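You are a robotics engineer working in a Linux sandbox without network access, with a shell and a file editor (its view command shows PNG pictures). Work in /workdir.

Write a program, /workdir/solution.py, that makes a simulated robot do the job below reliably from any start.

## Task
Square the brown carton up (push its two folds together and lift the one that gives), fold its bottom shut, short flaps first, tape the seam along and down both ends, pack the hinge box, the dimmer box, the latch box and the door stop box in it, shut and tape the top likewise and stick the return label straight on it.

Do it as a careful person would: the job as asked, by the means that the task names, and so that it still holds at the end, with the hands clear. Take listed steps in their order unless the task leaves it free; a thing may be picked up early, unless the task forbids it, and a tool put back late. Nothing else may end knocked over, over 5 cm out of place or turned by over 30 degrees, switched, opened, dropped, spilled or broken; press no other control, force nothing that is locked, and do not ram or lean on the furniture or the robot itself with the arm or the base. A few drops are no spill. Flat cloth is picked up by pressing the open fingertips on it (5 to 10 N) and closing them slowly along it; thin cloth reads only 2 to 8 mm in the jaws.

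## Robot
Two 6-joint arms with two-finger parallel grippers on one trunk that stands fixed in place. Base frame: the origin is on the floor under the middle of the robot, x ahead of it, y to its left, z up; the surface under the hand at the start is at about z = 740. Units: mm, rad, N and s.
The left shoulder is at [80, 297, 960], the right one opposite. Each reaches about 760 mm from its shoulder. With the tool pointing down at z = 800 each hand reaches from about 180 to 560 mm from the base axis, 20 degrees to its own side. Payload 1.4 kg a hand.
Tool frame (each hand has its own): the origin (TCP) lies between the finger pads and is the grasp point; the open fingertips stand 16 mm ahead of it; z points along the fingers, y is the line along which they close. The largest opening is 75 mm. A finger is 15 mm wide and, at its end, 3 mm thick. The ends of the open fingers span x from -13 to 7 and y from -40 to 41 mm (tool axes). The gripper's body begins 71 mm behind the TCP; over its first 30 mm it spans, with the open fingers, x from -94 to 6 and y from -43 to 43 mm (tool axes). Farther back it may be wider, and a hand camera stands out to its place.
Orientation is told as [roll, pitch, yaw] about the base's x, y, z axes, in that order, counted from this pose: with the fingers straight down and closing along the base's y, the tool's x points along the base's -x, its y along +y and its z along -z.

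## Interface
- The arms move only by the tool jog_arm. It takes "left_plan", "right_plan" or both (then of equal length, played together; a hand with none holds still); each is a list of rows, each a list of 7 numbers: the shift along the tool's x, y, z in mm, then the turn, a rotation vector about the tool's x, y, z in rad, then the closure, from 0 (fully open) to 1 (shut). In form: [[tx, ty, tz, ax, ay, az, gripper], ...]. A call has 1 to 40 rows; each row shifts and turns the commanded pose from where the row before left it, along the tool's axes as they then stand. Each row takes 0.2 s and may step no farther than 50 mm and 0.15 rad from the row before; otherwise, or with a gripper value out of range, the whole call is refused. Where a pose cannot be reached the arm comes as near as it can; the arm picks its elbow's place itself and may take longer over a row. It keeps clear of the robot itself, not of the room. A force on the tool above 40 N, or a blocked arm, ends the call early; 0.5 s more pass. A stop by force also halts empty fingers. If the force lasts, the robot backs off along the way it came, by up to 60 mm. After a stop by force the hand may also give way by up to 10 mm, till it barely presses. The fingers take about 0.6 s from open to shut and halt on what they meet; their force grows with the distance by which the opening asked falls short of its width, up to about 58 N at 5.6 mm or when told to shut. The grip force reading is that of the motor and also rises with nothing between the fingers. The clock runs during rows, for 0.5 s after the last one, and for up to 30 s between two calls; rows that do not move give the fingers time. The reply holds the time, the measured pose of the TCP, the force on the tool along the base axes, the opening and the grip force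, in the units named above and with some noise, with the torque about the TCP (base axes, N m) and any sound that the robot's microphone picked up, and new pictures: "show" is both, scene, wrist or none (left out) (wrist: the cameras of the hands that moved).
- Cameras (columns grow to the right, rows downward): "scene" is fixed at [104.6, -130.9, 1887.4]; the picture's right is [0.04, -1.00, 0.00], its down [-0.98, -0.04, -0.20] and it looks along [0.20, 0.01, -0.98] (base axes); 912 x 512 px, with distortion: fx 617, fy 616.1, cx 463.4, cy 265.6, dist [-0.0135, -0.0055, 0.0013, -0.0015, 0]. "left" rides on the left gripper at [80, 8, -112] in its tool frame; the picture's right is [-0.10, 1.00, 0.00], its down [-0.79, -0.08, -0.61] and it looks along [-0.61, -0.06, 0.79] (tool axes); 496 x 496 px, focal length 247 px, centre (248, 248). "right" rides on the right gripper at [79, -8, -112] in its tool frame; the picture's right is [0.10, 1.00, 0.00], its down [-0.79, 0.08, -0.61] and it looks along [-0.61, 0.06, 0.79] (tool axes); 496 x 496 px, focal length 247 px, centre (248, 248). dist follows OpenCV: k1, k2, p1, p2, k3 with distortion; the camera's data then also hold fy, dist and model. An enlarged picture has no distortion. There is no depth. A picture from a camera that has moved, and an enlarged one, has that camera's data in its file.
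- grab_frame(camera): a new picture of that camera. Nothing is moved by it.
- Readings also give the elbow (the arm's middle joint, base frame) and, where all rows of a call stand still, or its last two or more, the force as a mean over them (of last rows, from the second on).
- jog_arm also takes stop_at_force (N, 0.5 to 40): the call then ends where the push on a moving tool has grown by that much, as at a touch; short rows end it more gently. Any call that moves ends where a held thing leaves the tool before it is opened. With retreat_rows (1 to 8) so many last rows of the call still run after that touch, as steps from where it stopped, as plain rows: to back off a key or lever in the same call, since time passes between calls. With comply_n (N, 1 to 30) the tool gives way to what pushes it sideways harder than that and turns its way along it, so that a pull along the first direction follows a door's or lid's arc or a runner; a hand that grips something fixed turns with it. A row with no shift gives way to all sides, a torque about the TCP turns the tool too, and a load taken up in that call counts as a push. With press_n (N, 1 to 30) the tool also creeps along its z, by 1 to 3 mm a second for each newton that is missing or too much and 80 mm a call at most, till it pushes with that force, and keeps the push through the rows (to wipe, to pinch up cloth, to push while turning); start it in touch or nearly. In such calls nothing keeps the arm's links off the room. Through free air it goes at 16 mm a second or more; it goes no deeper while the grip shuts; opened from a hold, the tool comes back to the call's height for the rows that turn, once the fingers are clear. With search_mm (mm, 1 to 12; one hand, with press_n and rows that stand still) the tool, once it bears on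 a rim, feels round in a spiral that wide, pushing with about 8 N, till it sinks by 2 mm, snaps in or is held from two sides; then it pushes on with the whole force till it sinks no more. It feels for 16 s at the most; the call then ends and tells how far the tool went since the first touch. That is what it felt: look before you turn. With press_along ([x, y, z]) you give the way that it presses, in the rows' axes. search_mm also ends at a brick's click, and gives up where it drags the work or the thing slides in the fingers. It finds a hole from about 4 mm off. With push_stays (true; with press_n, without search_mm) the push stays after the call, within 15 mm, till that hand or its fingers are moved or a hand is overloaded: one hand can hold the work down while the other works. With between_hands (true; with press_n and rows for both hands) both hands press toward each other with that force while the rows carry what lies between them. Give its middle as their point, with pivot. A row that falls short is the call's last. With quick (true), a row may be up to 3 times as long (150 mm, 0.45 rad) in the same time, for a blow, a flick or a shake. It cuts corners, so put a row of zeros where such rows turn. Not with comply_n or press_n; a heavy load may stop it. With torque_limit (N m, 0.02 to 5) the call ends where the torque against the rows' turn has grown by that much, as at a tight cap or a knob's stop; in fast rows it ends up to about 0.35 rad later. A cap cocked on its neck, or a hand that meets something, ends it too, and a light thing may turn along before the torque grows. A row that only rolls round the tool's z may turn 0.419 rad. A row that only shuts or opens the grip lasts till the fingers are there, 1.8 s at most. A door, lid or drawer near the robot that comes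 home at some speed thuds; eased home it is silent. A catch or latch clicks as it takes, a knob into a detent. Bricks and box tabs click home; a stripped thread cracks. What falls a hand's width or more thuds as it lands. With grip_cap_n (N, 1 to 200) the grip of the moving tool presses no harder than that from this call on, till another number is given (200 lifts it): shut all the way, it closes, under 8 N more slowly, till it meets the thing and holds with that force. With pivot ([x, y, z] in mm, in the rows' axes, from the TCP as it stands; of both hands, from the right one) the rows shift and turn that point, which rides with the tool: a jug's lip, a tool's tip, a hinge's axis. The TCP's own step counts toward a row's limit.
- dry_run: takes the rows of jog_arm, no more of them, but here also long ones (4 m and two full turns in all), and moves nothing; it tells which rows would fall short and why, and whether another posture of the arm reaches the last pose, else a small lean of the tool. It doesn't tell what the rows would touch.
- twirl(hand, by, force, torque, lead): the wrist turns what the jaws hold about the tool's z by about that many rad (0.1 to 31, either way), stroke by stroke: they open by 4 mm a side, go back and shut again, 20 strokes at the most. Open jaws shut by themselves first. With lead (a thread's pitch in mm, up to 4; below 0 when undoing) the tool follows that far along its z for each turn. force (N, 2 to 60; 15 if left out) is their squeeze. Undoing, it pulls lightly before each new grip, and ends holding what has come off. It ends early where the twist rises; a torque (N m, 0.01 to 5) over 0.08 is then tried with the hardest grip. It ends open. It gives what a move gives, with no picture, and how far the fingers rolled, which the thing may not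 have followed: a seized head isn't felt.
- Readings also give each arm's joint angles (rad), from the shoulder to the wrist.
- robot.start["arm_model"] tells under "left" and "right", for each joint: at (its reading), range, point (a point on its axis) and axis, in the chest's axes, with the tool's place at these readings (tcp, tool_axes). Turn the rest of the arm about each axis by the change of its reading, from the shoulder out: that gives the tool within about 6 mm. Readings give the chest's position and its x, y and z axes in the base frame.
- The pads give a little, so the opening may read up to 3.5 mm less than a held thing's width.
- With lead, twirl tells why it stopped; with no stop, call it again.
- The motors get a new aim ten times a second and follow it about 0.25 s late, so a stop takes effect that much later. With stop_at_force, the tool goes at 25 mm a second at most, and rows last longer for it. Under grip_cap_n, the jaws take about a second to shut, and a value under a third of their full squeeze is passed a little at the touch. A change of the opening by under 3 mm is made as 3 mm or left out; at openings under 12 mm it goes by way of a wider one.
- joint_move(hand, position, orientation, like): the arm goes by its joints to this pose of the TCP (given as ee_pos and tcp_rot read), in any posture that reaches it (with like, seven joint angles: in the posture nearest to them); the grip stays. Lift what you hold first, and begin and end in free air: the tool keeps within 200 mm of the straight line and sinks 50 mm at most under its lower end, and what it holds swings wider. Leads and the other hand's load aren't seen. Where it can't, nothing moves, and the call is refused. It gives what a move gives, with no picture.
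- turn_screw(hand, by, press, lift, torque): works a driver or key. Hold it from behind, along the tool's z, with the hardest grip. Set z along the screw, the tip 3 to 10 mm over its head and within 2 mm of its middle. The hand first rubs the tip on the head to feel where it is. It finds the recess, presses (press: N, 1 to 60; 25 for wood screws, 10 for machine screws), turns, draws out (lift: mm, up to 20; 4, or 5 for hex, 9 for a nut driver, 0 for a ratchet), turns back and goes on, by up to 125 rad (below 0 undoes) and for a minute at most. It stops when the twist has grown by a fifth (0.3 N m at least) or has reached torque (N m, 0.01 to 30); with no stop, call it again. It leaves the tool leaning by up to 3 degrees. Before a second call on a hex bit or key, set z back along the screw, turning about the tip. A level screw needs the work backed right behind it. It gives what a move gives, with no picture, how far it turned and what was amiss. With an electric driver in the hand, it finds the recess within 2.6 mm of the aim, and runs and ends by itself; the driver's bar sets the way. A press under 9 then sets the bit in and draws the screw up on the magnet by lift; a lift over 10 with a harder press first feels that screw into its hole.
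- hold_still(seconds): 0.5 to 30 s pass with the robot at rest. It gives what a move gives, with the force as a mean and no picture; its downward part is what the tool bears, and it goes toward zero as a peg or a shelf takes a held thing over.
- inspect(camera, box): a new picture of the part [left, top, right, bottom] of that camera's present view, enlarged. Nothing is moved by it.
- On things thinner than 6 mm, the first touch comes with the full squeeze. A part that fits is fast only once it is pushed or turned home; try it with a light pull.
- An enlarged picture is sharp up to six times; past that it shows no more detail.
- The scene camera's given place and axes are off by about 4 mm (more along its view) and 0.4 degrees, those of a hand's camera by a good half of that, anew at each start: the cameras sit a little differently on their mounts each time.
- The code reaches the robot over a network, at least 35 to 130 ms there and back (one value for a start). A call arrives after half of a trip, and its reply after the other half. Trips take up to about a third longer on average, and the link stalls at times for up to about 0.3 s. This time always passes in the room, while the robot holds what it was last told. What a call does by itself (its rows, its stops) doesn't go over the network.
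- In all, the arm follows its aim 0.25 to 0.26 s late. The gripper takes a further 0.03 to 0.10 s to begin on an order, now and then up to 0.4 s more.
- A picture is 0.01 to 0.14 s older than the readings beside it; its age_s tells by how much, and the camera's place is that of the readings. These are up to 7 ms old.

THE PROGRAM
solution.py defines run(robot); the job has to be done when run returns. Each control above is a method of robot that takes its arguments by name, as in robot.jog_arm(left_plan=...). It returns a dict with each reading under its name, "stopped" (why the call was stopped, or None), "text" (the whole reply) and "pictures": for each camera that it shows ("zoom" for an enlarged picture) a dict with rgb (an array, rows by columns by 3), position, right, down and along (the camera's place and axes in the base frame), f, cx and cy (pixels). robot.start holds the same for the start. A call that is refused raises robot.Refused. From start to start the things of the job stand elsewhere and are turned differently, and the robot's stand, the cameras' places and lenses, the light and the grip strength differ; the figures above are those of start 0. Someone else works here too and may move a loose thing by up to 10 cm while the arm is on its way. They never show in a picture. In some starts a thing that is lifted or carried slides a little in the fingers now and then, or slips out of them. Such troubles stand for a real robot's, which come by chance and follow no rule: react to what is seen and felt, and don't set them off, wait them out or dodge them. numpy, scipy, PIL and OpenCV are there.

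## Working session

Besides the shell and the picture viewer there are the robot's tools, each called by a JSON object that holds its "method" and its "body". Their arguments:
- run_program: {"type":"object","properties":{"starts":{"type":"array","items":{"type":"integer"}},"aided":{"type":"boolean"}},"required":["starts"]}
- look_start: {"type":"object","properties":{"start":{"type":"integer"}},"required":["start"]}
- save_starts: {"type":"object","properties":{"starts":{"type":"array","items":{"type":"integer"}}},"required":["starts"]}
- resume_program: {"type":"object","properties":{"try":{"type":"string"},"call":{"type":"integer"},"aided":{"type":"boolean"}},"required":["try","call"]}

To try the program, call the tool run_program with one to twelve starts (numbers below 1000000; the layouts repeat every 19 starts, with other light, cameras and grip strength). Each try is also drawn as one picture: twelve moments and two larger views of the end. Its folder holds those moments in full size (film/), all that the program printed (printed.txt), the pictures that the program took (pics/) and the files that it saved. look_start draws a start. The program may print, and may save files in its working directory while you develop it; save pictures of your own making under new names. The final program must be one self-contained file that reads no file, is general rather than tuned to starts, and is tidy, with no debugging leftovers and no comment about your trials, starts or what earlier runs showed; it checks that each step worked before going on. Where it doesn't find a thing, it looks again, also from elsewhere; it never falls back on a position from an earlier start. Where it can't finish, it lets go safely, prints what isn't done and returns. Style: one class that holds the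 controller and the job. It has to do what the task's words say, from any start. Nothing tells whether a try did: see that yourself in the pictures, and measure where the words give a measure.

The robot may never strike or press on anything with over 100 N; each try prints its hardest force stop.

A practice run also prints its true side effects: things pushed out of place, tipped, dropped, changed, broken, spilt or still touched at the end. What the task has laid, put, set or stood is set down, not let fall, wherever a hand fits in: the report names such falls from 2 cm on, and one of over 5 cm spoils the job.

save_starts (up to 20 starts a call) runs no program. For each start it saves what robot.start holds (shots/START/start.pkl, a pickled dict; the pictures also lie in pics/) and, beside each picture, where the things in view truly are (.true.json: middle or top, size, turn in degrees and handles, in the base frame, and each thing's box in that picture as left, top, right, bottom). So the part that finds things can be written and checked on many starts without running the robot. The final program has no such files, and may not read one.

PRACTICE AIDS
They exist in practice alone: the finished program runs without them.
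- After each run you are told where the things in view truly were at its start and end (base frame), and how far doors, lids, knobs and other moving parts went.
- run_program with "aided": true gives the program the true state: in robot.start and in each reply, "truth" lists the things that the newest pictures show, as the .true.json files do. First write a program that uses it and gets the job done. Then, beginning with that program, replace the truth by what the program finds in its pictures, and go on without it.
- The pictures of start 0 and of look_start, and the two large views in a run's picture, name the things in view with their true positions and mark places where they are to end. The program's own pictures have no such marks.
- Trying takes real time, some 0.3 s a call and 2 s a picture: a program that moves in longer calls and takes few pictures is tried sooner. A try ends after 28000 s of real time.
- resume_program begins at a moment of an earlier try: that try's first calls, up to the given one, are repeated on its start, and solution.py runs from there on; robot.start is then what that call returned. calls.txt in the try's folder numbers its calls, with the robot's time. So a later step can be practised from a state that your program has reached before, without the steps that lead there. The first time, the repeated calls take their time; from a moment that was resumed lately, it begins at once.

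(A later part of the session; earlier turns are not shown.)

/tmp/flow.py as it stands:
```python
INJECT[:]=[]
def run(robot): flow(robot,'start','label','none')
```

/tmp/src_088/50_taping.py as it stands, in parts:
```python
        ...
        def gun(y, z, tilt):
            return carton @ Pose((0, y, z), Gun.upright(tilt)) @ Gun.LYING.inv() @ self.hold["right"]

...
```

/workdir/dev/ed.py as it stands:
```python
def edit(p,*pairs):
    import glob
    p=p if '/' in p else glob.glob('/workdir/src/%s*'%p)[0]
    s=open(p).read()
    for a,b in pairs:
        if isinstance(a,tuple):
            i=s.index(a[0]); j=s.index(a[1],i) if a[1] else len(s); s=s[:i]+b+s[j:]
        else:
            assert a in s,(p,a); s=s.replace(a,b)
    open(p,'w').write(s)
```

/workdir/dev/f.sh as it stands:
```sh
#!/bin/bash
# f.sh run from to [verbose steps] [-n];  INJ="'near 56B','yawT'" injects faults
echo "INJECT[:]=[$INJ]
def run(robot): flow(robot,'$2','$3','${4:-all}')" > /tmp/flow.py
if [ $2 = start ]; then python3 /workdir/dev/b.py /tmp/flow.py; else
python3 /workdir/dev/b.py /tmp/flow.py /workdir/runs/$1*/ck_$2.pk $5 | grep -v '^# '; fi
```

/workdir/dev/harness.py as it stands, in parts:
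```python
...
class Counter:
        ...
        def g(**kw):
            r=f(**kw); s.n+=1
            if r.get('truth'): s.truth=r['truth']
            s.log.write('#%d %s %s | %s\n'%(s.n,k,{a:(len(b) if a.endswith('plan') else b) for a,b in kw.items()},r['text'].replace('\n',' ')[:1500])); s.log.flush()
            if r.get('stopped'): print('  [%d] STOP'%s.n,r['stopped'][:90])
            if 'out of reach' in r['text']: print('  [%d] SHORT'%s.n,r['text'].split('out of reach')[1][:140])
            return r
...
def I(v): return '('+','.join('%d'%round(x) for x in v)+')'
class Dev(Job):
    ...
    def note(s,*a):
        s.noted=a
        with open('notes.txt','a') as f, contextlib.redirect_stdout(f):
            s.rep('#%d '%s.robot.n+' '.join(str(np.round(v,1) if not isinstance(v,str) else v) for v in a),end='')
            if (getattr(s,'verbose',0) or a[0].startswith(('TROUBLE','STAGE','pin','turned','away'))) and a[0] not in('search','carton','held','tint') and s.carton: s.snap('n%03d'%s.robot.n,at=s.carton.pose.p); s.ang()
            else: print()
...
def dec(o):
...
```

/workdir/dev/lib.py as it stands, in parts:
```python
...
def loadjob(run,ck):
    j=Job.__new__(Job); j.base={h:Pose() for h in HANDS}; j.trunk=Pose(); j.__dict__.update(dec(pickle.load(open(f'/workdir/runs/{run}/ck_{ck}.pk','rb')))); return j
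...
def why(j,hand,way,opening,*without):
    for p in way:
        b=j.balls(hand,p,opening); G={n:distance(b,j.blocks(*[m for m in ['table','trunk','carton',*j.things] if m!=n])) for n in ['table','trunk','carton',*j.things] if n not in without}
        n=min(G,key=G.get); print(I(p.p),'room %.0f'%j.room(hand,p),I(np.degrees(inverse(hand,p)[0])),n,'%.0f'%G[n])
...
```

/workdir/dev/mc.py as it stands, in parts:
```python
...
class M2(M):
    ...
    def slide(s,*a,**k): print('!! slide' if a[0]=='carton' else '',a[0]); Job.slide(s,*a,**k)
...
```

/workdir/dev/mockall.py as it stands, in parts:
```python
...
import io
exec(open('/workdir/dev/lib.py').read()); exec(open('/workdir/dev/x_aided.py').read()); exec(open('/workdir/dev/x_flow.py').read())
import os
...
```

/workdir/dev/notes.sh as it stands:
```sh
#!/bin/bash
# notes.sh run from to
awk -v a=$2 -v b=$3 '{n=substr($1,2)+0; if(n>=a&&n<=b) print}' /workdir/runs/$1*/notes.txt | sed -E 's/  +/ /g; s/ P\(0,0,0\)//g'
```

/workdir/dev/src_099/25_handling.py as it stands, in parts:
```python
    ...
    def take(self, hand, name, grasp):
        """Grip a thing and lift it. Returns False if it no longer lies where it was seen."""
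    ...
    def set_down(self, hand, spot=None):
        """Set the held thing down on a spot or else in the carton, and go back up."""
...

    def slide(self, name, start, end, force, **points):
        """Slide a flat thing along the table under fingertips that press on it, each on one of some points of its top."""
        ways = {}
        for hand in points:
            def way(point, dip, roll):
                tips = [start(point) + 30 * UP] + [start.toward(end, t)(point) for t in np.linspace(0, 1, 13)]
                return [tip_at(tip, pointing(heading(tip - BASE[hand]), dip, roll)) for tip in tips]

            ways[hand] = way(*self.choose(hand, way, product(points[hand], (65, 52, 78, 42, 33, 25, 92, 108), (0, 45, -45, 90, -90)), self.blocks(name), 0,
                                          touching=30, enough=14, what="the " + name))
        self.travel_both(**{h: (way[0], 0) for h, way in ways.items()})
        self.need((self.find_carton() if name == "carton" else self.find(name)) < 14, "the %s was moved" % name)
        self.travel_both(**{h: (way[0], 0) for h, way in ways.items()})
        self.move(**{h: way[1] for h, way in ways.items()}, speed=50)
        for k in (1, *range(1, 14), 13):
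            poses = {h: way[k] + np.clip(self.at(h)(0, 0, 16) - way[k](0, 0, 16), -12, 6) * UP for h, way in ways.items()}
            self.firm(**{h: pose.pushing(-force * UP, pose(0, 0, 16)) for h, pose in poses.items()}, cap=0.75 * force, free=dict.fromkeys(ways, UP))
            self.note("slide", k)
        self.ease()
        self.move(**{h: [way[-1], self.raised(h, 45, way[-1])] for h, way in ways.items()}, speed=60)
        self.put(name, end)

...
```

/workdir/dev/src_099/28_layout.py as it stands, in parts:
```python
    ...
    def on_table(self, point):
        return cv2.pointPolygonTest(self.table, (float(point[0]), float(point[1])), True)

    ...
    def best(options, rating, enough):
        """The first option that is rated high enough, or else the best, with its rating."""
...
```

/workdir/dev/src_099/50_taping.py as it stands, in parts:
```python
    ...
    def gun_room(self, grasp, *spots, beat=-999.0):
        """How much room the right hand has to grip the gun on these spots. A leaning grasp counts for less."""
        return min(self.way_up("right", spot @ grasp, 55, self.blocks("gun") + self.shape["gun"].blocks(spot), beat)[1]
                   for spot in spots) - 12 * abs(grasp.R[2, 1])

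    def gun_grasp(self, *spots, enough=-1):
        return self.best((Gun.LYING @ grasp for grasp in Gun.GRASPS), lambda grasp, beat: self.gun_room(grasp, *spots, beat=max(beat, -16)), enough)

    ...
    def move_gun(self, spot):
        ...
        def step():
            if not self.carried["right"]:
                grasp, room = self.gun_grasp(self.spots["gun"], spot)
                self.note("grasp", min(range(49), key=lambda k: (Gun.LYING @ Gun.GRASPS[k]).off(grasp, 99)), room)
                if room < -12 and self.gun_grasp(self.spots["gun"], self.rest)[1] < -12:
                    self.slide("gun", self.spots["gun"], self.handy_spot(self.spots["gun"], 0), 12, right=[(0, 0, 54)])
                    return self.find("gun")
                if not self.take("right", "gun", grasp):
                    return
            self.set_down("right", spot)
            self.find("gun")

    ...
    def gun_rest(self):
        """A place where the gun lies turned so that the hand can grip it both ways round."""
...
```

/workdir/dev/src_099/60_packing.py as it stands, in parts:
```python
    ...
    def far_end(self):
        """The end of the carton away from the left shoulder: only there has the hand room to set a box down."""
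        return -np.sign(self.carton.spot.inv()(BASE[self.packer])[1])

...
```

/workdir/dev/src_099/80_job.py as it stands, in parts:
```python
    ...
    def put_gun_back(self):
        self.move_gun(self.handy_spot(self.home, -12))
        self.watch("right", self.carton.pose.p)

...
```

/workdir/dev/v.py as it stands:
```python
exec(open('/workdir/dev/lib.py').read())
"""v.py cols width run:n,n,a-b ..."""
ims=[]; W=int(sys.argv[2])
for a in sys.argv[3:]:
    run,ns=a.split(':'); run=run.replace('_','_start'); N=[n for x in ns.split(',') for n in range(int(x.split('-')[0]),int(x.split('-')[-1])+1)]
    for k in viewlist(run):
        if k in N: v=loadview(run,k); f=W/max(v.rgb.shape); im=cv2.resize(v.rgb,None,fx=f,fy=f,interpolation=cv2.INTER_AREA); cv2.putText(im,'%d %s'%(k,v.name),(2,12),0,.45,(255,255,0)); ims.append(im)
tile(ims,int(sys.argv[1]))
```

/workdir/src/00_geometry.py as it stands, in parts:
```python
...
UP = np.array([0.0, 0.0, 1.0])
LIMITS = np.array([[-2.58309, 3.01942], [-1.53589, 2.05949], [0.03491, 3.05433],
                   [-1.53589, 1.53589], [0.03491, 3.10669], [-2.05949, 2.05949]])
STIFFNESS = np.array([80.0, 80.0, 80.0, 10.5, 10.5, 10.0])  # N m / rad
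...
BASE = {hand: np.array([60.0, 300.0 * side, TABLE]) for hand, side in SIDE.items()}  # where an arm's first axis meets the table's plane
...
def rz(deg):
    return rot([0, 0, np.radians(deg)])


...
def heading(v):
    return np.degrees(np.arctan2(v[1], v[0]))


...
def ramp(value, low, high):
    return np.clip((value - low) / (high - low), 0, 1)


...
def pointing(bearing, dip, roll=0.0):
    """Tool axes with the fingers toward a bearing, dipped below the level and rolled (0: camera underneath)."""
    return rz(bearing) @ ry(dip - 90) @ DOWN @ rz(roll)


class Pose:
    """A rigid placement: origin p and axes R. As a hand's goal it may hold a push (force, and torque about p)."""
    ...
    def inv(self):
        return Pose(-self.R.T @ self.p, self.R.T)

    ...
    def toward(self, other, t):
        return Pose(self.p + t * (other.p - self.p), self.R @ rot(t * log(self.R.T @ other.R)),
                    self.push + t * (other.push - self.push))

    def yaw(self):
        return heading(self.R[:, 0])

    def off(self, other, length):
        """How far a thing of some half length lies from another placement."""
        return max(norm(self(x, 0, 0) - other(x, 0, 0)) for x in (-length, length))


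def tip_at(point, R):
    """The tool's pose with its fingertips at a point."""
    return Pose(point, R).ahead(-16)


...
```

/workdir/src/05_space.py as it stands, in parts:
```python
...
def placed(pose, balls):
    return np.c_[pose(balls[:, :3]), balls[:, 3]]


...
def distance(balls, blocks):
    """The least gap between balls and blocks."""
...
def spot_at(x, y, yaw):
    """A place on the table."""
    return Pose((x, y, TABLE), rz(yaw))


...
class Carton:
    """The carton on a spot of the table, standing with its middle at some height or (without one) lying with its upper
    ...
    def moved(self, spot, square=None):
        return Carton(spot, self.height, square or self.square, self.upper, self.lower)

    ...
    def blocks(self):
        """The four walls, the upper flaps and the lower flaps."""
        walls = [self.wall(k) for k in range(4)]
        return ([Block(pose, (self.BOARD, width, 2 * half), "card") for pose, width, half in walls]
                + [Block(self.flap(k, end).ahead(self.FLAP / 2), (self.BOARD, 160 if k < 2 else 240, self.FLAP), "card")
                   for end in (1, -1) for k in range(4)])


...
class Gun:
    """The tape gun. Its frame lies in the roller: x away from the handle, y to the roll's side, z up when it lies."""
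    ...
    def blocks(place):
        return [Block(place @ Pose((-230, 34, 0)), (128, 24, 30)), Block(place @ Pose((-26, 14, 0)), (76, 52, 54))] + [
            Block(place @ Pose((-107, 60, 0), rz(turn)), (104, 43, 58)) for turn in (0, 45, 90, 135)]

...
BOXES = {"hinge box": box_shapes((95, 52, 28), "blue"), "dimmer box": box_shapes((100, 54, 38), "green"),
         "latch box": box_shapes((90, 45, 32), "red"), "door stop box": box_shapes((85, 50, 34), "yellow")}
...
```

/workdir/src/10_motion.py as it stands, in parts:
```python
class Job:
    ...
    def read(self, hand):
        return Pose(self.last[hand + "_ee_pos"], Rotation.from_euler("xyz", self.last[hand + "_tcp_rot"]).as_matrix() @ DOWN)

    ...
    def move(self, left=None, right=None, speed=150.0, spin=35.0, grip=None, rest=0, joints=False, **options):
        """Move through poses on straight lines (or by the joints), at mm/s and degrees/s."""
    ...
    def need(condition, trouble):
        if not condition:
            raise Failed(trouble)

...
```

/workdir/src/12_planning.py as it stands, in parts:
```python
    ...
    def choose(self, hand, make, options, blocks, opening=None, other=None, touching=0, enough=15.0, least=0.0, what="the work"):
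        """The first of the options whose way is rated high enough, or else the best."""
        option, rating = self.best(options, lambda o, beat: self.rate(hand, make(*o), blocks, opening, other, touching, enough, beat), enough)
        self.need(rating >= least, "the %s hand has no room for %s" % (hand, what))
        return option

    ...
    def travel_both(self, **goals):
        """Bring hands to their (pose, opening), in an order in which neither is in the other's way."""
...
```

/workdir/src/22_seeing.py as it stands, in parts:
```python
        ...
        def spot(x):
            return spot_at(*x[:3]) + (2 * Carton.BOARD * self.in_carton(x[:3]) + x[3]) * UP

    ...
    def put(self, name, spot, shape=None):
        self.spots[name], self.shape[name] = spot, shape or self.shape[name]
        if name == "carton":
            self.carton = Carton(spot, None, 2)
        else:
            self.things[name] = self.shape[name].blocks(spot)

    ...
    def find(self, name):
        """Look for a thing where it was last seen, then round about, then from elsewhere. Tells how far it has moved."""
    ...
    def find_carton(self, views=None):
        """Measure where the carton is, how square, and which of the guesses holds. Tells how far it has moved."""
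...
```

{"method": "run_program", "body": {"starts": [18,57], "aided": true}}

```text
start 18: the program ran to its end; ended at 515 s after 338 calls; force stops 2, the hardest at 49 N; side effects: none; picture: runs/100_start18/film.png
truly, at the start (base frame, mm): brown carton middle [276.0, -171.0, 742.0], turned -133.0 degrees; hinge box middle [347.0, 65.0, 754.0], turned -134.0 degrees; brown carton inside top [243.0, -140.0, 828.0], turned -133.0 degrees; dimmer box middle [461.0, -278.0, 759.0], turned -146.0 degrees; latch box middle [417.0, 6.0, 756.0], turned -101.0 degrees; door stop box middle [578.0, -145.0, 757.0], turned 43.0 degrees; return label middle [-12.0, -621.0, 815.0], turned -133.0 degrees; brown carton back top flap middle [228.0, -359.0, 752.0], turned to 0.0 degrees (shut 90.0, open 0.0); brown carton front top flap middle [344.0, -235.0, 742.0], turned to 0.0 degrees (shut 90.0, open 0.0); brown carton left top flap middle [365.0, -207.0, 749.0], turned to 0.0 degrees (shut 90.0, open 0.0); brown carton back wall middle [159.0, -295.0, 752.0], turned to 178.0 degrees (shut 90.0, open 0.0); brown carton left wall middle [300.0, -145.0, 749.0], turned to 2.0 degrees (shut 90.0, open 0.0); leaflet middle [475.0, -476.0, 873.0], turned -133.0 degrees; brown carton back bottom flap middle [91.0, -230.0, 752.0], turned to 0.0 degrees (shut 90.0, open 0.0); brown carton front bottom flap middle [208.0, -107.0, 742.0], turned to 0.0 degrees (shut 90.0, open 0.0); brown carton left bottom flap middle [235.0, -84.0, 749.0], turned to 0.0 degrees (shut 90.0, open 0.0)
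truly, at the end (base frame, mm): brown carton middle [403.0, -3.0, 742.0], turned -99.0 degrees; hinge box middle [134.0, -732.0, 754.0], turned 98.0 degrees; dimmer box middle [227.0, -643.0, 759.0], turned 115.0 degrees; latch box middle [223.0, -805.0, 756.0], turned 67.0 degrees; door stop box middle [588.0, -200.0, 757.0], turned -69.0 degrees; return label middle [-12.0, -621.0, 815.0], turned -133.0 degrees; red tape gun middle [47.0, -486.0, 769.0], turned -43.0 degrees; label feeder middle [7.0, -639.0, 777.0], turned -133.0 degrees; brown carton left bottom flap middle [332.0, 122.0, 828.0], turned to -0.0 degrees (shut 90.0, open 0.0); brown carton left wall middle [421.0, 107.0, 828.0], turned to 83.0 degrees (shut 90.0, open 0.0); brown carton back bottom flap middle [307.0, -8.0, 914.0], turned to 0.0 degrees (shut 90.0, open 0.0); brown carton left top flap middle [510.0, 92.0, 828.0], turned to -0.0 degrees (shut 90.0, open 0.0); brown carton back wall middle [399.0, -23.0, 914.0], turned to 97.0 degrees (shut 90.0, open 0.0); brown carton front bottom flap middle [310.0, 12.0, 742.0], turned to 0.1 degrees (shut 90.0, open 0.0); brown carton back top flap middle [492.0, -39.0, 914.0], turned to 0.4 degrees (shut 90.0, open 0.0); brown carton right bottom flap middle [292.0, -119.0, 828.0], turned to -0.0 degrees (shut 90.0, open 0.0)
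truly, parts that move: brown carton back top flap turns from 90 (shut) to 0 (open) degrees: 0 at the start, 0 to 0.4 on the way, 0.4 at the end; brown carton front top flap turns from 90 (shut) to 0 (open) degrees: 0 at the start, 0 to 0.4 on the way, 0.4 at the end; brown carton left top flap turns from 90 (shut) to 0 (open) degrees: 0 at the start, 0 to 0 on the way, -0 at the end; brown carton back wall turns from 90 (shut) to 0 (open) degrees: 178 at the start, 45 to 178 on the way, 97 at the end; brown carton left wall turns from 90 (shut) to 0 (open) degrees: 2 at the start, 2 to 135 on the way, 83 at the end; brown carton back bottom flap turns from 90 (shut) to 0 (open) degrees: 0 at the start, 0 to 0 on the way, 0 at the end; brown carton front bottom flap turns from 90 (shut) to 0 (open) degrees: 0 at the start, 0 to 0.1 on the way, 0.1 at the end; brown carton left bottom flap turns from 90 (shut) to 0 (open) degrees: 0 at the start, 0 to 0 on the way, -0 at the end
  search #87 hinge box True sc88 (-29,-5,-3)
  search #109 latch box True sc91 (-32,-11,-3)
  [118] SHORT , approached as far as the arm can: row 8 (row 8: the arm is stretched; short by 13.0 mm and 0.035 rad)
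right joints allow a turn about the 
While making room, the right arm was stopped on its way.
  !! room right -5.1 call 123
  !! room right -2.0 call 124
  door stop box moved 9.9 #160
!! grasp 21 -19
  search #267 gun False sc30 
!! grasp 11 -8
  [296] SHORT , approached as far as the arm can: row 1 (row 1: the arm would meet the robot's body; short by 7.0 mm and 0.0 rad)
right joints allow a tur
  [298] the gun was missed
While moving the tape gun, the gun was missed.
!! grasp 11 -11
  [309] SHORT , approached as far as the arm can: row 2 (row 2: the arm would meet the robot's body; short by 9.0 mm and 0.0 rad)
right joints allow a tur
  [310] SHORT , approached as far as the arm can: row 1 (row 1: the arm would meet the robot's body; short by 9.0 mm and 0.017 rad)
right joints allow a t
  [311] SHORT , approached as far as the arm can: row 1 (row 1: the arm would meet the robot's body; short by 12.0 mm and 0.017 rad)
right joints allow a 
  [312] SHORT , approached as far as the arm can: row 1 (row 1: the arm would meet the robot's body; short by 9.0 mm and 0.0 rad)
right joints allow a tur
  [313] SHORT , approached as far as the arm can: row 1 (row 1: the arm would meet the robot's body; short by 9.0 mm and 0.0 rad)
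right joints allow a tur
  [315] the gun was missed
While moving the tape gun, the gun was missed.
!! grasp 11 -11
  [326] STOP stopped in row 4 (right hand): the force on the tool passed its limit at 49 N (the reading
  [327] a hand met too much resistance
While moving the tape gun, a hand met too much resistance.
!! grasp 11 -10
  [335] STOP stopped in row 4 (right hand): the force on the tool passed its limit at 48 N (the reading
  [336] a hand met too much resistance
While moving the tape gun, a hand met too much resistance.
FAILED in stand #338 Failed('moving the tape gun did not succeed') [('move_gun', 1929), ('repeat', 1407)]

start 57: the program ran to its end; ended at 1187 s after 930 calls; force stops 0; side effects: none; picture: runs/100_start57/film.png
truly, at the start (base frame, mm): brown carton middle [248.0, 116.0, 742.0], turned -84.0 degrees; hinge box middle [212.0, 306.0, 754.0], turned -147.0 degrees; brown carton inside top [204.0, 111.0, 828.0], turned -84.0 degrees; dimmer box middle [343.0, 360.0, 759.0], turned -47.0 degrees; latch box middle [533.0, 53.0, 756.0], turned 119.0 degrees; door stop box middle [477.0, 191.0, 757.0], turned -150.0 degrees; return label middle [315.0, -545.0, 815.0], turned -67.0 degrees; red tape gun middle [380.0, -359.0, 769.0], turned 3.0 degrees; label feeder middle [339.0, -535.0, 777.0], turned -67.0 degrees; brown carton left top flap middle [334.0, 160.0, 749.0], turned to 0.0 degrees (shut 90.0, open 0.0); brown carton left wall middle [244.0, 151.0, 749.0], turned to 2.0 degrees (shut 90.0, open 0.0); brown carton front top flap middle [341.0, 125.0, 742.0], turned to 0.0 degrees (shut 90.0, open 0.0); brown carton left bottom flap middle [155.0, 141.0, 749.0], turned to 0.0 degrees (shut 90.0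, open 0.0); brown carton front bottom flap middle [155.0, 106.0, 742.0], turned to 0.0 degrees (shut 90.0, open 0.0); brown carton right wall middle [269.0, -88.0, 745.0], turned to 2.0 degrees (shut 90.0, open 0.0); brown carton back top flap middle [359.0, -44.0, 752.0], turned to 0.0 degrees (shut 90.0, open 0.0)
truly, at the end (base frame, mm): brown carton middle [446.0, 60.0, 792.0], turned 7.0 degrees; return label middle [460.0, -70.0, 845.0], turned -83.0 degrees; red tape gun middle [386.0, -361.0, 769.0], turned 3.0 degrees; brown carton front top flap middle [451.0, 17.0, 843.0], turned to 90.2 degrees (shut 90.0, open 0.0); label feeder middle [339.0, -535.0, 777.0], turned -67.0 degrees; brown carton left top flap middle [379.0, -34.0, 839.0], turned to 89.9 degrees (shut 90.0, open 0.0); brown carton back top flap middle [464.0, -69.0, 843.0], turned to 90.2 degrees (shut 90.0, open 0.0); brown carton back wall middle [469.0, -112.0, 792.0], turned to 90.8 degrees (shut 90.0, open 0.0); brown carton left wall middle [337.0, -40.0, 792.0], turned to 89.2 degrees (shut 90.0, open 0.0); brown carton right top flap middle [536.0, -17.0, 839.0], turned to 89.9 degrees (shut 90.0, open 0.0); brown carton left bottom flap middle [379.0, -34.0, 745.0], turned to 89.7 degrees (shut 90.0, open 0.0); brown carton right wall middle [579.0, -12.0, 792.0], turned to 89.2 degrees (shut 90.0, open 0.0)
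truly, parts that move: brown carton left top flap turns from 90 (shut) to 0 (open) degrees: 0 at the start, -0.9 to 126.2 on the way, 89.9 at the end; brown carton left wall turns from 90 (shut) to 0 (open) degrees: 2 at the start, 2 to 135 on the way, 89.2 at the end; brown carton front top flap turns from 90 (shut) to 0 (open) degrees: 0 at the start, -16.8 to 90.3 on the way, 90.2 at the end; brown carton left bottom flap turns from 90 (shut) to 0 (open) degrees: 0 at the start, 0 to 138.1 on the way, 89.7 at the end; brown carton front bottom flap turns from 90 (shut) to 0 (open) degrees: 0 at the start, -24.4 to 90.3 on the way, 90 at the end; brown carton right wall turns from 90 (shut) to 0 (open) degrees: 2 at the start, 2 to 135 on the way, 89.2 at the end; brown carton back top flap turns from 90 (shut) to 0 (open) degrees: 0 at the start, -17.3 to 90.3 on the way, 90.2 at the end; brown carton right bottom flap turns from 90 (shut) to 0 (open) degrees: -0 at the start, -0.7 to 135.4 on the way, 89.7 at the end
!! grasp 4 6
  search #528 dimmer box False sc13 
  search #649 dimmer box False sc11 
  search #652 dimmer box False sc30 
  search #663 dimmer box False sc37 
  [664] the dimmer box is not to be seen
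!! grasp 4 6
DONE label #930
```

```bash
cd /workdir && dev/notes.sh 100_start18 240 340 | cut -c1-130; python3 dev/v.py 4 450 100_18:240-292
```

```text
#240 open 37.6 376.6 |l e(2,4,1) P(-1,-2,-1) w0 |r e(3,2,1) P(1,2,-1) w40
#241 open 46.5 361.4 |l e(-3,3,-6) P(-1,-4,-1) w0 |r e(4,5,4) P(0,2,0) w40
#242 open 55.4 343.5 |l e(-8,2,-6) P(-1,-4,0) w0 |r e(3,5,4) P(0,2,-1) w41
#243 open 64.4 327.5 |l e(-7,0,-3) P(0,-4,0) w0 |r e(2,2,2) P(0,2,-2) w41
#244 open 73.3 313.7 |l e(-5,0,-2) P(0,-4,0) w0 |r e(0,0,0) P(0,1,-2) w41
#245 open 82.2 297.2 |l e(-3,0,0) P(1,-4,0) w0 |r e(-2,-2,-1) P(0,1,-3) w41
#246 open 91.1 277.8 |l e(-1,0,-1) P(2,-4,-1) w0 |r e(-2,-1,-1) P(0,1,-4) w40
#247 open 100.0 254.5 |l e(0,-1,-1) P(2,-4,-1) w0 |r e(-1,1,-1) P(1,1,-4) w40
#251 bend 110 |l e(-2,2,0) w75 |r e(-5,1,-5) P(0,1,-4) w40
#252 bend 117 |l e(-2,2,0) w75 |r e(-5,-1,-4) P(0,0,-2) w40
#253 bend 124 |l e(-2,2,0) w75 |r e(-1,-3,-1) P(1,0,-1) w40
#254 bend 131 |l e(-2,2,0) w75 |r e(1,-3,1) P(1,0,-1) w40
#255 bend 136 |l e(-2,2,0) w75 |r e(2,-2,2) P(1,1,-2) w40
#256 bend 137 |l e(-2,2,0) w75 |r e(2,-1,3) P(1,1,-3) w40
#262 carton 0 [406.4 -20.8 -12.1 82.9] 85.5 |l e(-2,2,0) w75 |r e(0,0,0) w75
#262 carton 0 [406.8 -18.5 -11.2 32.5] 37.1 |l e(-2,2,0) w75 |r e(0,0,0) w75
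#262 carton 0 [407.2 -19.7 -11.7 65.7] 39.4 |l e(-2,2,0) w75 |r e(0,0,0) w75
#262 carton 0 [406.9 -18.8 -11.2 32.6] 36.9 |l e(-2,2,0) w75 |r e(0,0,0) w75
#262 carton #262 (406,-21,-12) sq82 sc36 err(7,-17,-3,0) (0,0,0,0) (0,0,0,0)
#262 STAGE sq |l e(-2,2,0) w75 |r e(0,0,0) w75 lw=83 (403,-3,742) -99.0
#263 rest [ 340. -300. 740.] 40.0 15.0 |l e(-2,2,0) w75 |r e(0,0,0) w75
#263 grasp 21 -18.7 |l e(-2,2,0) w75 |r e(0,0,0) w75
#267 search gun 0 [ 37.3 -482.9 -43.8 0. ] 30.3 |l e(-2,2,0) w75 |r e(0,0,1) w0
#267 search gun 0 [ 37.1 -482.2 -44.1 2.5] 31.6 |l e(-2,2,0) w75 |r e(0,0,1) w0
#269 slide 1 |l e(-2,2,0) w75 |r e(1,-2,-2) P(0,0,-12) w0
#270 slide 1 |l e(-2,2,0) w75 |r e(1,-2,0) P(0,0,-12) w0
#271 slide 2 |l e(-2,2,0) w75 |r e(-1,1,0) P(0,0,-12) w0
#272 slide 3 |l e(-2,2,0) w75 |r e(-3,2,1) P(0,0,-12) w0
#273 slide 4 |l e(-2,2,0) w75 |r e(-5,5,1) P(0,0,-12) w0
#274 slide 5 |l e(-2,2,0) w75 |r e(-5,6,1) P(1,0,-12) w0
#275 slide 6 |l e(-2,2,0) w75 |r e(-3,6,0) P(2,-1,-12) w0
#276 slide 7 |l e(-2,2,0) w75 |r e(-1,5,1) P(2,-1,-12) w0
#277 slide 8 |l e(-2,2,0) w75 |r e(-1,5,0) P(3,-2,-12) w0
#278 slide 9 |l e(-2,2,0) w75 |r e(2,2,0) P(3,-2,-12) w0
#279 slide 10 |l e(-2,2,0) w75 |r e(0,4,0) P(2,-2,-12) w0
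#280 slide 11 |l e(-2,2,0) w75 |r e(0,3,0) P(3,-2,-12) w0
#281 slide 12 |l e(-2,2,0) w75 |r e(2,-1,0) P(3,-2,-12) w0
#282 slide 13 |l e(-2,2,0) w75 |r e(0,2,0) P(2,-2,-12) w0
#283 slide 13 |l e(-2,2,0) w75 |r e(0,2,0) P(2,-3,-12) w0
#287 search gun 0 [ 63. -505.8 -43.9 0. ] 63.9 |l e(-2,2,0) w75 |r e(0,2,0) w0
#287 grasp 11 -7.9 |l e(-2,2,0) w75 |r e(0,2,0) w0
#291 search gun 0 [ 61.3 -504.8 -42.1 0. ] 57.4 |l e(-2,2,0) w75 |r e(1,-6,2) w55
#297 gripped gun |l e(-2,2,0) w75 |r e(0,4,0) w0
#297 TROUBLE the gun was missed |l e(-2,2,0) w75 |r e(0,4,0) w0 lw=83 (403,-3,742) -99.0
#303 search gun 0 [ 63.1 -502.9 -44.3 -0. ] 45.7 |l e(-2,2,0) w75 |r e(2,8,-2) w0
#303 grasp 11 -11.5 |l e(-2,2,0) w75 |r e(2,8,-2) w0
#308 search gun 0 [ 61.6 -503.2 -44.8 0. ] 56.1 |l e(-2,2,0) w75 |r e(-6,-9,2) w55
#314 gripped gun |l e(-2,2,0) w75 |r e(3,7,0) w0
#314 TROUBLE the gun was missed |l e(-2,2,0) w75 |r e(3,7,0) w0 lw=83 (403,-3,742) -99.0
#320 search gun 0 [ 62.7 -503.8 -44.9 -0. ] 43.8 |l e(-2,2,0) w75 |r e(4,9,-2) w0
#320 grasp 11 -11.2 |l e(-2,2,0) w75 |r e(4,9,-2) w0
#325 search gun 0 [ 62.6 -504.2 -44.2 0. ] 63.5 |l e(-2,2,0) w75 |r e(-9,1,20) w55
#326 TROUBLE a hand met too much resistance |l e(0,0,0) w75 |r e(0,0,0) w55 lw=83 (403,-3,742) -99.0
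#329 grasp 11 -9.9 |l e(0,0,0) w75 |r e(-2,-4,-8) w55
#334 search gun 0 [ 62.6 -502.7 -44.1 0. ] 67.4 |l e(0,0,0) w75 |r e(-3,1,19) w55
#335 TROUBLE a hand met too much resistance |l e(0,0,0) w75 |r e(0,0,0) w55 lw=83 (403,-3,742) -99.0
```

View /tmp/m.png

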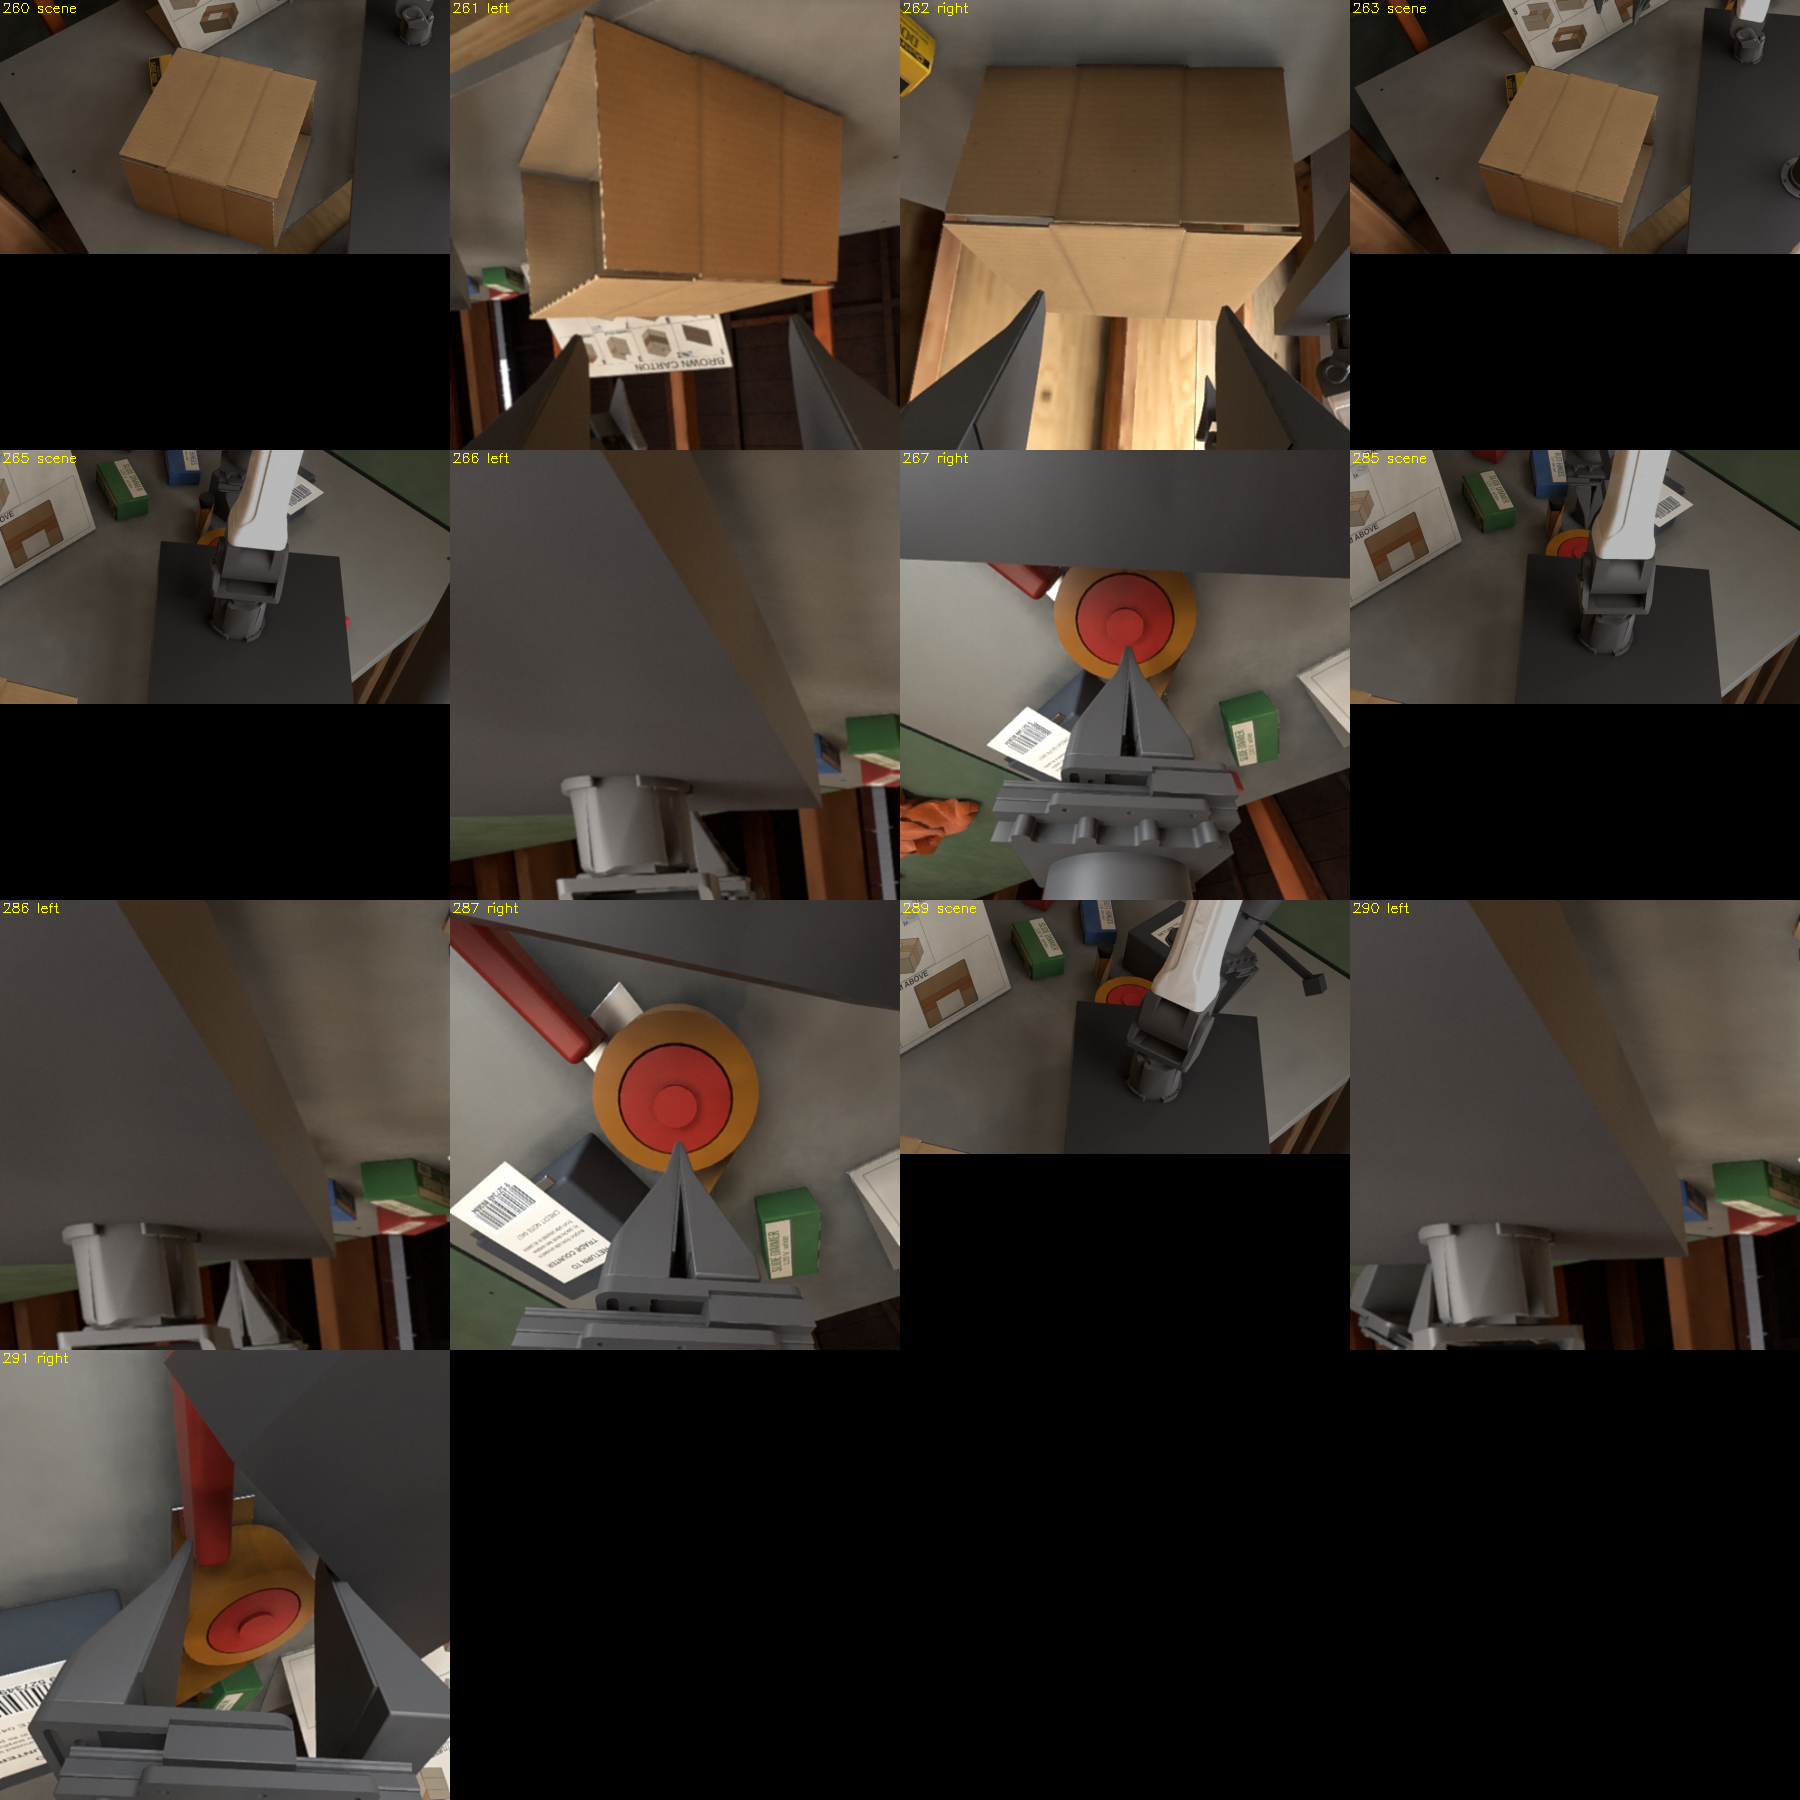

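```bash
cd /workdir && ls runs/100_start18 | grep -v "^[vtn][0-9]\|^ck_[cg][0-9]"; cat > /tmp/b.py <<'E'
exec(open('/workdir/dev/lib.py').read())
j=loadjob('100_start18','sq'); j.note=lambda *a:0; j.rest=j.gun_rest(); g=j.spots['gun']; print(I(g.p),g.yaw())
for turn in (0,12,22,35,50):
    o=[]
    for sh in [(0,0),(20,0),(0,-20),(-20,0),(25,-25),(35,-10),(60,0)]:
        e=(g+(*sh,0))@Pose(R=rz(turn)); gr,room=j.gun_grasp(e,j.rest,enough=8)
        o.append('%s g%d %d c%d'%(sh,min(range(49),key=lambda k:(Gun.LYING@Gun.GRASPS[k]).off(gr,99)),room,distance(placed(e,j.shape['gun'].balls),j.blocks('table','trunk','gun'))))
    print(turn,*o,sep=' | ')
for k in (0,1,4):
  for turn in (22,35,50):
    e=(g+(25,-15,0))@Pose(R=rz(turn)); j.put('gun',e); print(k,turn); why(j,'right',[e@Gun.LYING@Gun.GRASPS[k]+u*UP for u in (0,65)],55)
E
python3 /tmp/b.py; grep -h "^#\(11[0-9]\|12[0-5]\) " runs/100_start18/notes.txt | cut -c1-140
```

```text
calls.txt
ck_cal.pk
ck_found.pk
ck_sq.pk
film
film.png
k.txt
log.txt
notes.txt
pics
printed.txt
solution.py
(39,-487,740) -43.72562499242536
0 | (0, 0) g21 -18 c16 | (20, 0) g21 -18 c30 | (0, -20) g7 -6 c2 | (-20, 0) g23 -16 c2 | (25, -25) g7 -3 c20 | (35, -10) g23 -16 c36 | (60, 0) g27 -19 c14
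12 | (0, 0) g7 -2 c32 | (20, 0) g7 -3 c33 | (0, -20) g4 0 c15 | (-20, 0) g7 -2 c22 | (25, -25) g4 4 c23 | (35, -10) g9 -2 c15 | (60, 0) g13 -4 c8
22 | (0, 0) g4 0 c30 | (20, 0) g4 0 c28 | (0, -20) g1 9 c14 | (-20, 0) g4 0 c22 | (25, -25) g2 4 c7 | (35, -10) g4 6 c12 | (60, 0) g10 -1 c12
35 | (0, 0) g1 9 c28 | (20, 0) g4 6 c34 | (0, -20) g15 -3 c14 | (-20, 0) g1 9 c18 | (25, -25) g1 -10 c10 | (35, -10) g1 2 c23 | (60, 0) g1 8 c22
50 | (0, 0) g5 -5 c18 | (20, 0) g15 -7 c16 | (0, -20) g1 -10 c1 | (-20, 0) g1 -4 c17 | (25, -25) g2 -20 c-6 | (35, -10) g19 -13 c3 | (60, 0) g15 -9 c12
0 22
(-38,-490,766) room 11 (-125,14,145,27,66,-105) table 10
(-38,-490,831) room 11 (-125,1,139,46,66,-105) trunk 19
0 35
(-38,-513,766) room 1 (-122,19,138,34,67,-115) label -4
(-38,-513,831) room 1 (-122,7,132,50,67,-115) label 9
0 50
(-32,-539,766) room -10 (-117,24,130,40,69,-126) label -17
(-32,-539,831) room -9 (-117,14,125,56,69,-126) label 1
1 22
(-19,-497,766) room 16 (-134,20,144,22,76,67) trunk -3
(-19,-497,831) room 17 (-134,6,139,40,76,67) trunk -4
1 35
(-18,-516,766) room 21 (-129,25,136,27,77,59) label -5
(-18,-516,831) room 22 (-129,13,132,43,77,59) label 6
1 50
(-11,-537,766) room 28 (-122,30,127,33,78,50) label -20
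(-11,-537,831) room 28 (-122,19,123,47,78,50) label 0
4 22
(-48,-485,766) room 21 (-116,11,148,22,80,-95) label 6
(-48,-485,831) room 21 (-116,-2,142,41,80,-95) trunk 20
4 35
(-49,-511,766) room 10 (-114,15,143,25,80,-105) label -4
(-49,-511,831) room 11 (-114,3,137,43,80,-105) label 8
4 50
(-43,-540,766) room -1 (-110,19,137,29,81,-117) label -17
(-43,-540,831) room -1 (-110,8,131,46,81,-117) label -1
#113 search door stop box 0 [ 581.6 -166.6   40.1    0. ] 89.8 |l e(0,-5,-1) P(0,0,0) w0 |r e(-1,-1,4) P(0,0,0) w66
#116 gripped door stop box |l e(0,-5,-1) P(0,0,0) w0 |r e(0,-2,-2) P(0,0,0) w49
```

```bash
cd /workdir && python3 - <<'E'
import json,numpy as np
for l in open('runs/100_start18/k.txt'):
    r=json.loads(l)
    if 110<=r[0]<=128 and r[1]=='right': print(r[0],np.degrees(r[2]).round(0),np.degrees(r[3]).round(0))
E
grep "^#118 " runs/100_start18/log.txt | cut -c1-900; grep -l "stretched" runs/09*/printed.txt runs/08[5-9]*/printed.txt
```

```text
110 [ 16.  68.  32.  64.  82. -27.] [ 16.  67.  33.  64.  82. -27.]
114 [ 17.  71.  34.  60.  82. -27.] [ 17.  71.  33.  61.  82. -27.]
115 [ 17.  72.  39.  53.  82. -27.] [ 17.  73.  37.  54.  82. -27.]
116 [ 17.  72.  39.  53.  82. -27.] [ 16.  73.  38.  54.  82. -27.]
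117 [ 17.  72.  23.  68.  82. -27.] [ 17.  73.  21.  70.  82. -27.]
118 [ 10.  63.  17.  51.  94. -29.] [ 10.  63.  17.  51.  94. -29.]
119 [ 10.  63.  17.  50.  94. -29.] [ 10.  60.  20.  47.  94. -30.]
120 [ 10.  48.  37.  35.  95. -30.] [  9.  53.  26.  43.  94. -30.]
122 [ 17.  65.  29.  67.  82. -27.] [ 17.  66.  24.  68.  82. -27.]
123 [ 17.  74.  14.  76.  82. -27.] [ 17.  72.  19.  74.  82. -27.]
124 [ 17.  75.  14.  75.  82. -27.] [ 17.  74.  18.  73.  82. -27.]
125 [ 17.  73.  20.  70.  82. -27.] [ 17.  74.  20.  70.  82. -27.]
126 [ 17.  71.  27.  66.  82. -27.] [ 17.  73.  26.  66.  82. -27.]
127 [ 17.  71.  31.  62.  82. -27.] [ 16.  72.  29.  64.  82. -27.]
128 [ 17.  71.  33.  60.  82. -27.] [ 16.  71.  34.  60.  82. -27.]
#118 jog_arm {'right_plan': 40} | time: 232.4 left_ee_pos: [250.5, 495.4, 989.0] left_tcp_rot: [-0.002, -0.175, -0.351] left_force: [0.6, 0.3, 0.0] left_ft_torque: [0.01, -0.01, -0.02] left_grip_width: 0.0 left_grasp_force: 39.4 left_joint angles: [-0.75, 0.005, 0.0, 1.765, 1.293, 1.414, -1.096] left_elbow: [76.0, 315.0, 1224.0] right_ee_pos: [697.7, -225.5, 989.2] right_tcp_rot: [-0.548, -0.682, 0.846] right_force: [-0.9, -0.5, -1.5] right_ft_torque: [0.0, 0.1, 0.05] right_grip_width: 48.6 right_grasp_force: 20.8 right_joint angles: [0.168, 1.169, 0.0, 0.175, 0.951, 1.637, -0.511] right_elbow: [319.0, -256.0, 1063.1] right hand out of reach, approached as far as the arm can: row 8 (row 8: the arm is stretched; short by 13.0 mm and 0.035 rad) right joints allow a turn about the tool's z of: [0.0, -0.175] chest position: [0.1, 0.0, 960.0] chest axes: [[1.0, 0.0, 0.0], [0.0, 1.0, 0.0], [0.
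```

```bash
cd /workdir && cat > /tmp/e.py <<'E'
exec(open('/workdir/dev/ed.py').read())
edit('00',('[0.03491, 3.05433],\n','[0.33, 3.05433],  # the elbow is kept short of straight\n'))
edit('25',(('    def slide(self, name, start','        self.move(**{h: way[1] for'),'''    def slide(self, name, start, end, force, opening=0, **points):
        """Slide a flat thing along the table under fingertips that press on it, each on one of some points of its top.
        Open fingers also turn it."""
        ways = {}
        for hand in points:
            def way(point, dip, roll):
                spots = [start + 30 * UP] + [start.toward(end, t) for t in np.linspace(0, 1, 13)]
                poses = [tip_at(spot(point), pointing(heading(spot(point) - BASE[hand]), dip, roll)) for spot in spots]
                return [spot @ start.inv() @ poses[1] for spot in spots] if opening else poses

            options = product(points[hand], (65, 52, 78, 42, 33, 25, 92, 108), (0,) if opening else (0, 45, -45, 90, -90))
            ways[hand] = way(*self.choose(hand, way, options, self.blocks(name), opening, touching=30, enough=14, what="the " + name))
        self.travel_both(**{h: (way[0], opening) for h, way in ways.items()})
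        self.need((self.find_carton() if name == "carton" else self.find(name)) < 14, "the %s was moved" % name)
        self.travel_both(**{h: (way[0], opening) for h, way in ways.items()})
'''))
edit('50',(('    def gun_grasp(self','            self.set_down("right", spot)'),'''    def gun_grasp(self, *spots, enough=3):
        return self.best((Gun.LYING @ grasp for grasp in Gun.GRASPS), lambda grasp, beat: self.gun_room(grasp, *spots, beat=max(beat, -8)), enough)

    def handy_spot(self, spot):
        """The spot, or else the nearest to it, on which the hand has room to grip the gun."""
        def rating(end, beat):
            room = min(self.on_table(end.p) - 50, distance(placed(end, self.shape["gun"].balls), self.blocks("table", "trunk", "gun")))
            return room if room <= max(beat, 0) and end is not spots[0] else self.gun_grasp(end, self.rest)[1]

        changes = [(far, bearing, turn) for far in (0, 18, 36, 60, 100, 160) for bearing in range(0, 360, 45 if far else 360) for turn in (0, 20, -20, 40, -40)]
        spots = [spot @ Pose(rz(bearing)[:, 0] * far, rz(turn)) for far, bearing, turn in sorted(changes, key=lambda c: np.hypot(c[0], 1.2 * c[2]))]
        return self.best(spots, rating, 3)[0]

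    def move_gun(self, spot):
        """Carry the gun to a spot. Where the hand can't grip it, the fingertips slide it out by its hub first."""
        def step():
            if not self.carried["right"]:
                grasp, room = self.gun_grasp(self.spots["gun"], spot)
                self.note("grasp", min(range(49), key=lambda k: (Gun.LYING @ Gun.GRASPS[k]).off(grasp, 99)), room)
                if room < -3 and self.gun_grasp(self.spots["gun"], self.rest)[1] < -3:
                    self.slide("gun", self.spots["gun"], self.handy_spot(self.spots["gun"]), 12, 60, right=[(0, 0, 53)])
                    return self.find("gun")
                if not self.take("right", "gun", grasp):
                    return
'''))
edit('80',('self.handy_spot(self.home, -12)','self.handy_spot(self.home)'))
edit('60',('away from the left shoulder','away from the packing arm\'s shoulder'))
E
python3 /tmp/e.py; cat > /tmp/b.py <<'E'
exec(open('/workdir/dev/lib.py').read())
for L in range(19):
    j=loadjob('100_start18','sq'); j.note=lambda *a:0
    if L<18:
        j.__dict__.update(dec(pickle.load(open('/workdir/dev/found/%d.pk'%L,'rb')))); j.things.update({b:[] for b in BOXES}); j.carton=Carton(spot_at(455,-20,57),Carton.ON_BOTTOM,90,[90]*4,[90]*4)
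    j.rest=j.gun_rest(); g=j.spots['gun']; t=time.time(); e=j.handy_spot(g); gr,room=j.gun_grasp(e,j.rest)
    print(L,I(g.p),round(g.yaw()),I(e.p-g.p),round(e.yaw()-g.yaw()),min(range(49),key=lambda k:(Gun.LYING@Gun.GRASPS[k]).off(gr,99)),round(room),'%.1fs'%(time.time()-t))
E
python3 /tmp/b.py
```

```text
0 (408,-349,740) 3 (0,0,0) 0 4 6 0.1s
1 (536,-237,740) 2 (0,0,0) 0 0 10 0.0s
2 (551,-134,740) 7 (7,-60,0) 0 0 10 0.4s
3 (499,-282,740) 2 (0,0,0) 0 0 10 0.0s
4 (573,-171,740) 7 (0,0,0) 0 3 6 0.0s
5 (551,-179,740) -2 (0,0,0) 0 2 3 0.0s
6 (487,-222,740) -8 (0,0,0) 0 0 10 0.0s
7 (461,-270,740) -3 (0,0,0) 0 0 10 0.0s
8 (418,-256,740) 3 (0,0,0) 0 4 6 0.1s
9 (524,-215,740) 2 (0,0,0) 0 0 10 0.0s
10 (559,-211,740) 6 (0,0,0) 0 0 10 0.0s
11 (494,-235,740) 10 (0,0,0) 0 0 10 0.0s
12 (506,-259,740) -2 (0,0,0) 0 0 10 0.0s
13 (501,-324,740) 5 (0,0,0) 0 0 10 0.0s
14 (430,-277,740) -6 (0,0,0) 0 0 10 0.0s
15 (550,-246,740) 1 (0,0,0) 0 0 10 0.0s
16 (430,-282,740) -12 (0,0,0) 0 0 10 0.0s
17 (478,-269,740) 6 (0,0,0) 0 0 10 0.0s
18 (39,-487,740) -44 (13,-12,0) 20 0 5 2.0s
```

```bash
cd /workdir && cat > /tmp/e.py <<'E'
exec(open('/workdir/dev/ed.py').read())
edit('50',(('''        def rating(end, beat):
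            room = min(self.on_table(end.p) - 50''','    def move_gun('),'''        def moved(far, bearing, turn):
            return spot @ Pose(rz(bearing)[:, 0] * far, rz(turn))

        def rating(change, _):
            end = moved(*change)
            clear = self.on_table(end.p) > 50 and distance(placed(end, self.shape["gun"].balls), self.blocks("table", "trunk", "gun")) > 4
            return min(3, self.gun_grasp(end, self.rest)[1]) - 5 * ramp(change[0], 30, 60) if clear or not any(change) else -99

        changes = [(far, bearing, turn) for far in (0, 18, 36, 60, 100, 160) for bearing in range(0, 360, 45 if far else 360)
                   for turn in (0, 20, -20)]
        return moved(*self.best(sorted(changes, key=lambda change: np.hypot(change[0], 1.2 * change[2])), rating, 3)[0])

'''))
E
python3 /tmp/e.py; python3 /tmp/b.py | grep -v "(0,0,0) 0 0 10"; dev/f.sh 100_start18 sq label none -n
```

```text
0 (408,-349,740) 3 (0,0,0) 0 4 6 0.1s
2 (551,-134,740) 7 (0,0,0) 0 10 -2 2.6s
4 (573,-171,740) 7 (0,0,0) 0 3 6 0.0s
5 (551,-179,740) -2 (0,0,0) 0 2 3 0.0s
8 (418,-256,740) 3 (0,0,0) 0 4 6 0.1s
18 (39,-487,740) -44 (13,-12,0) 20 0 5 1.8s
resume at call 262
```

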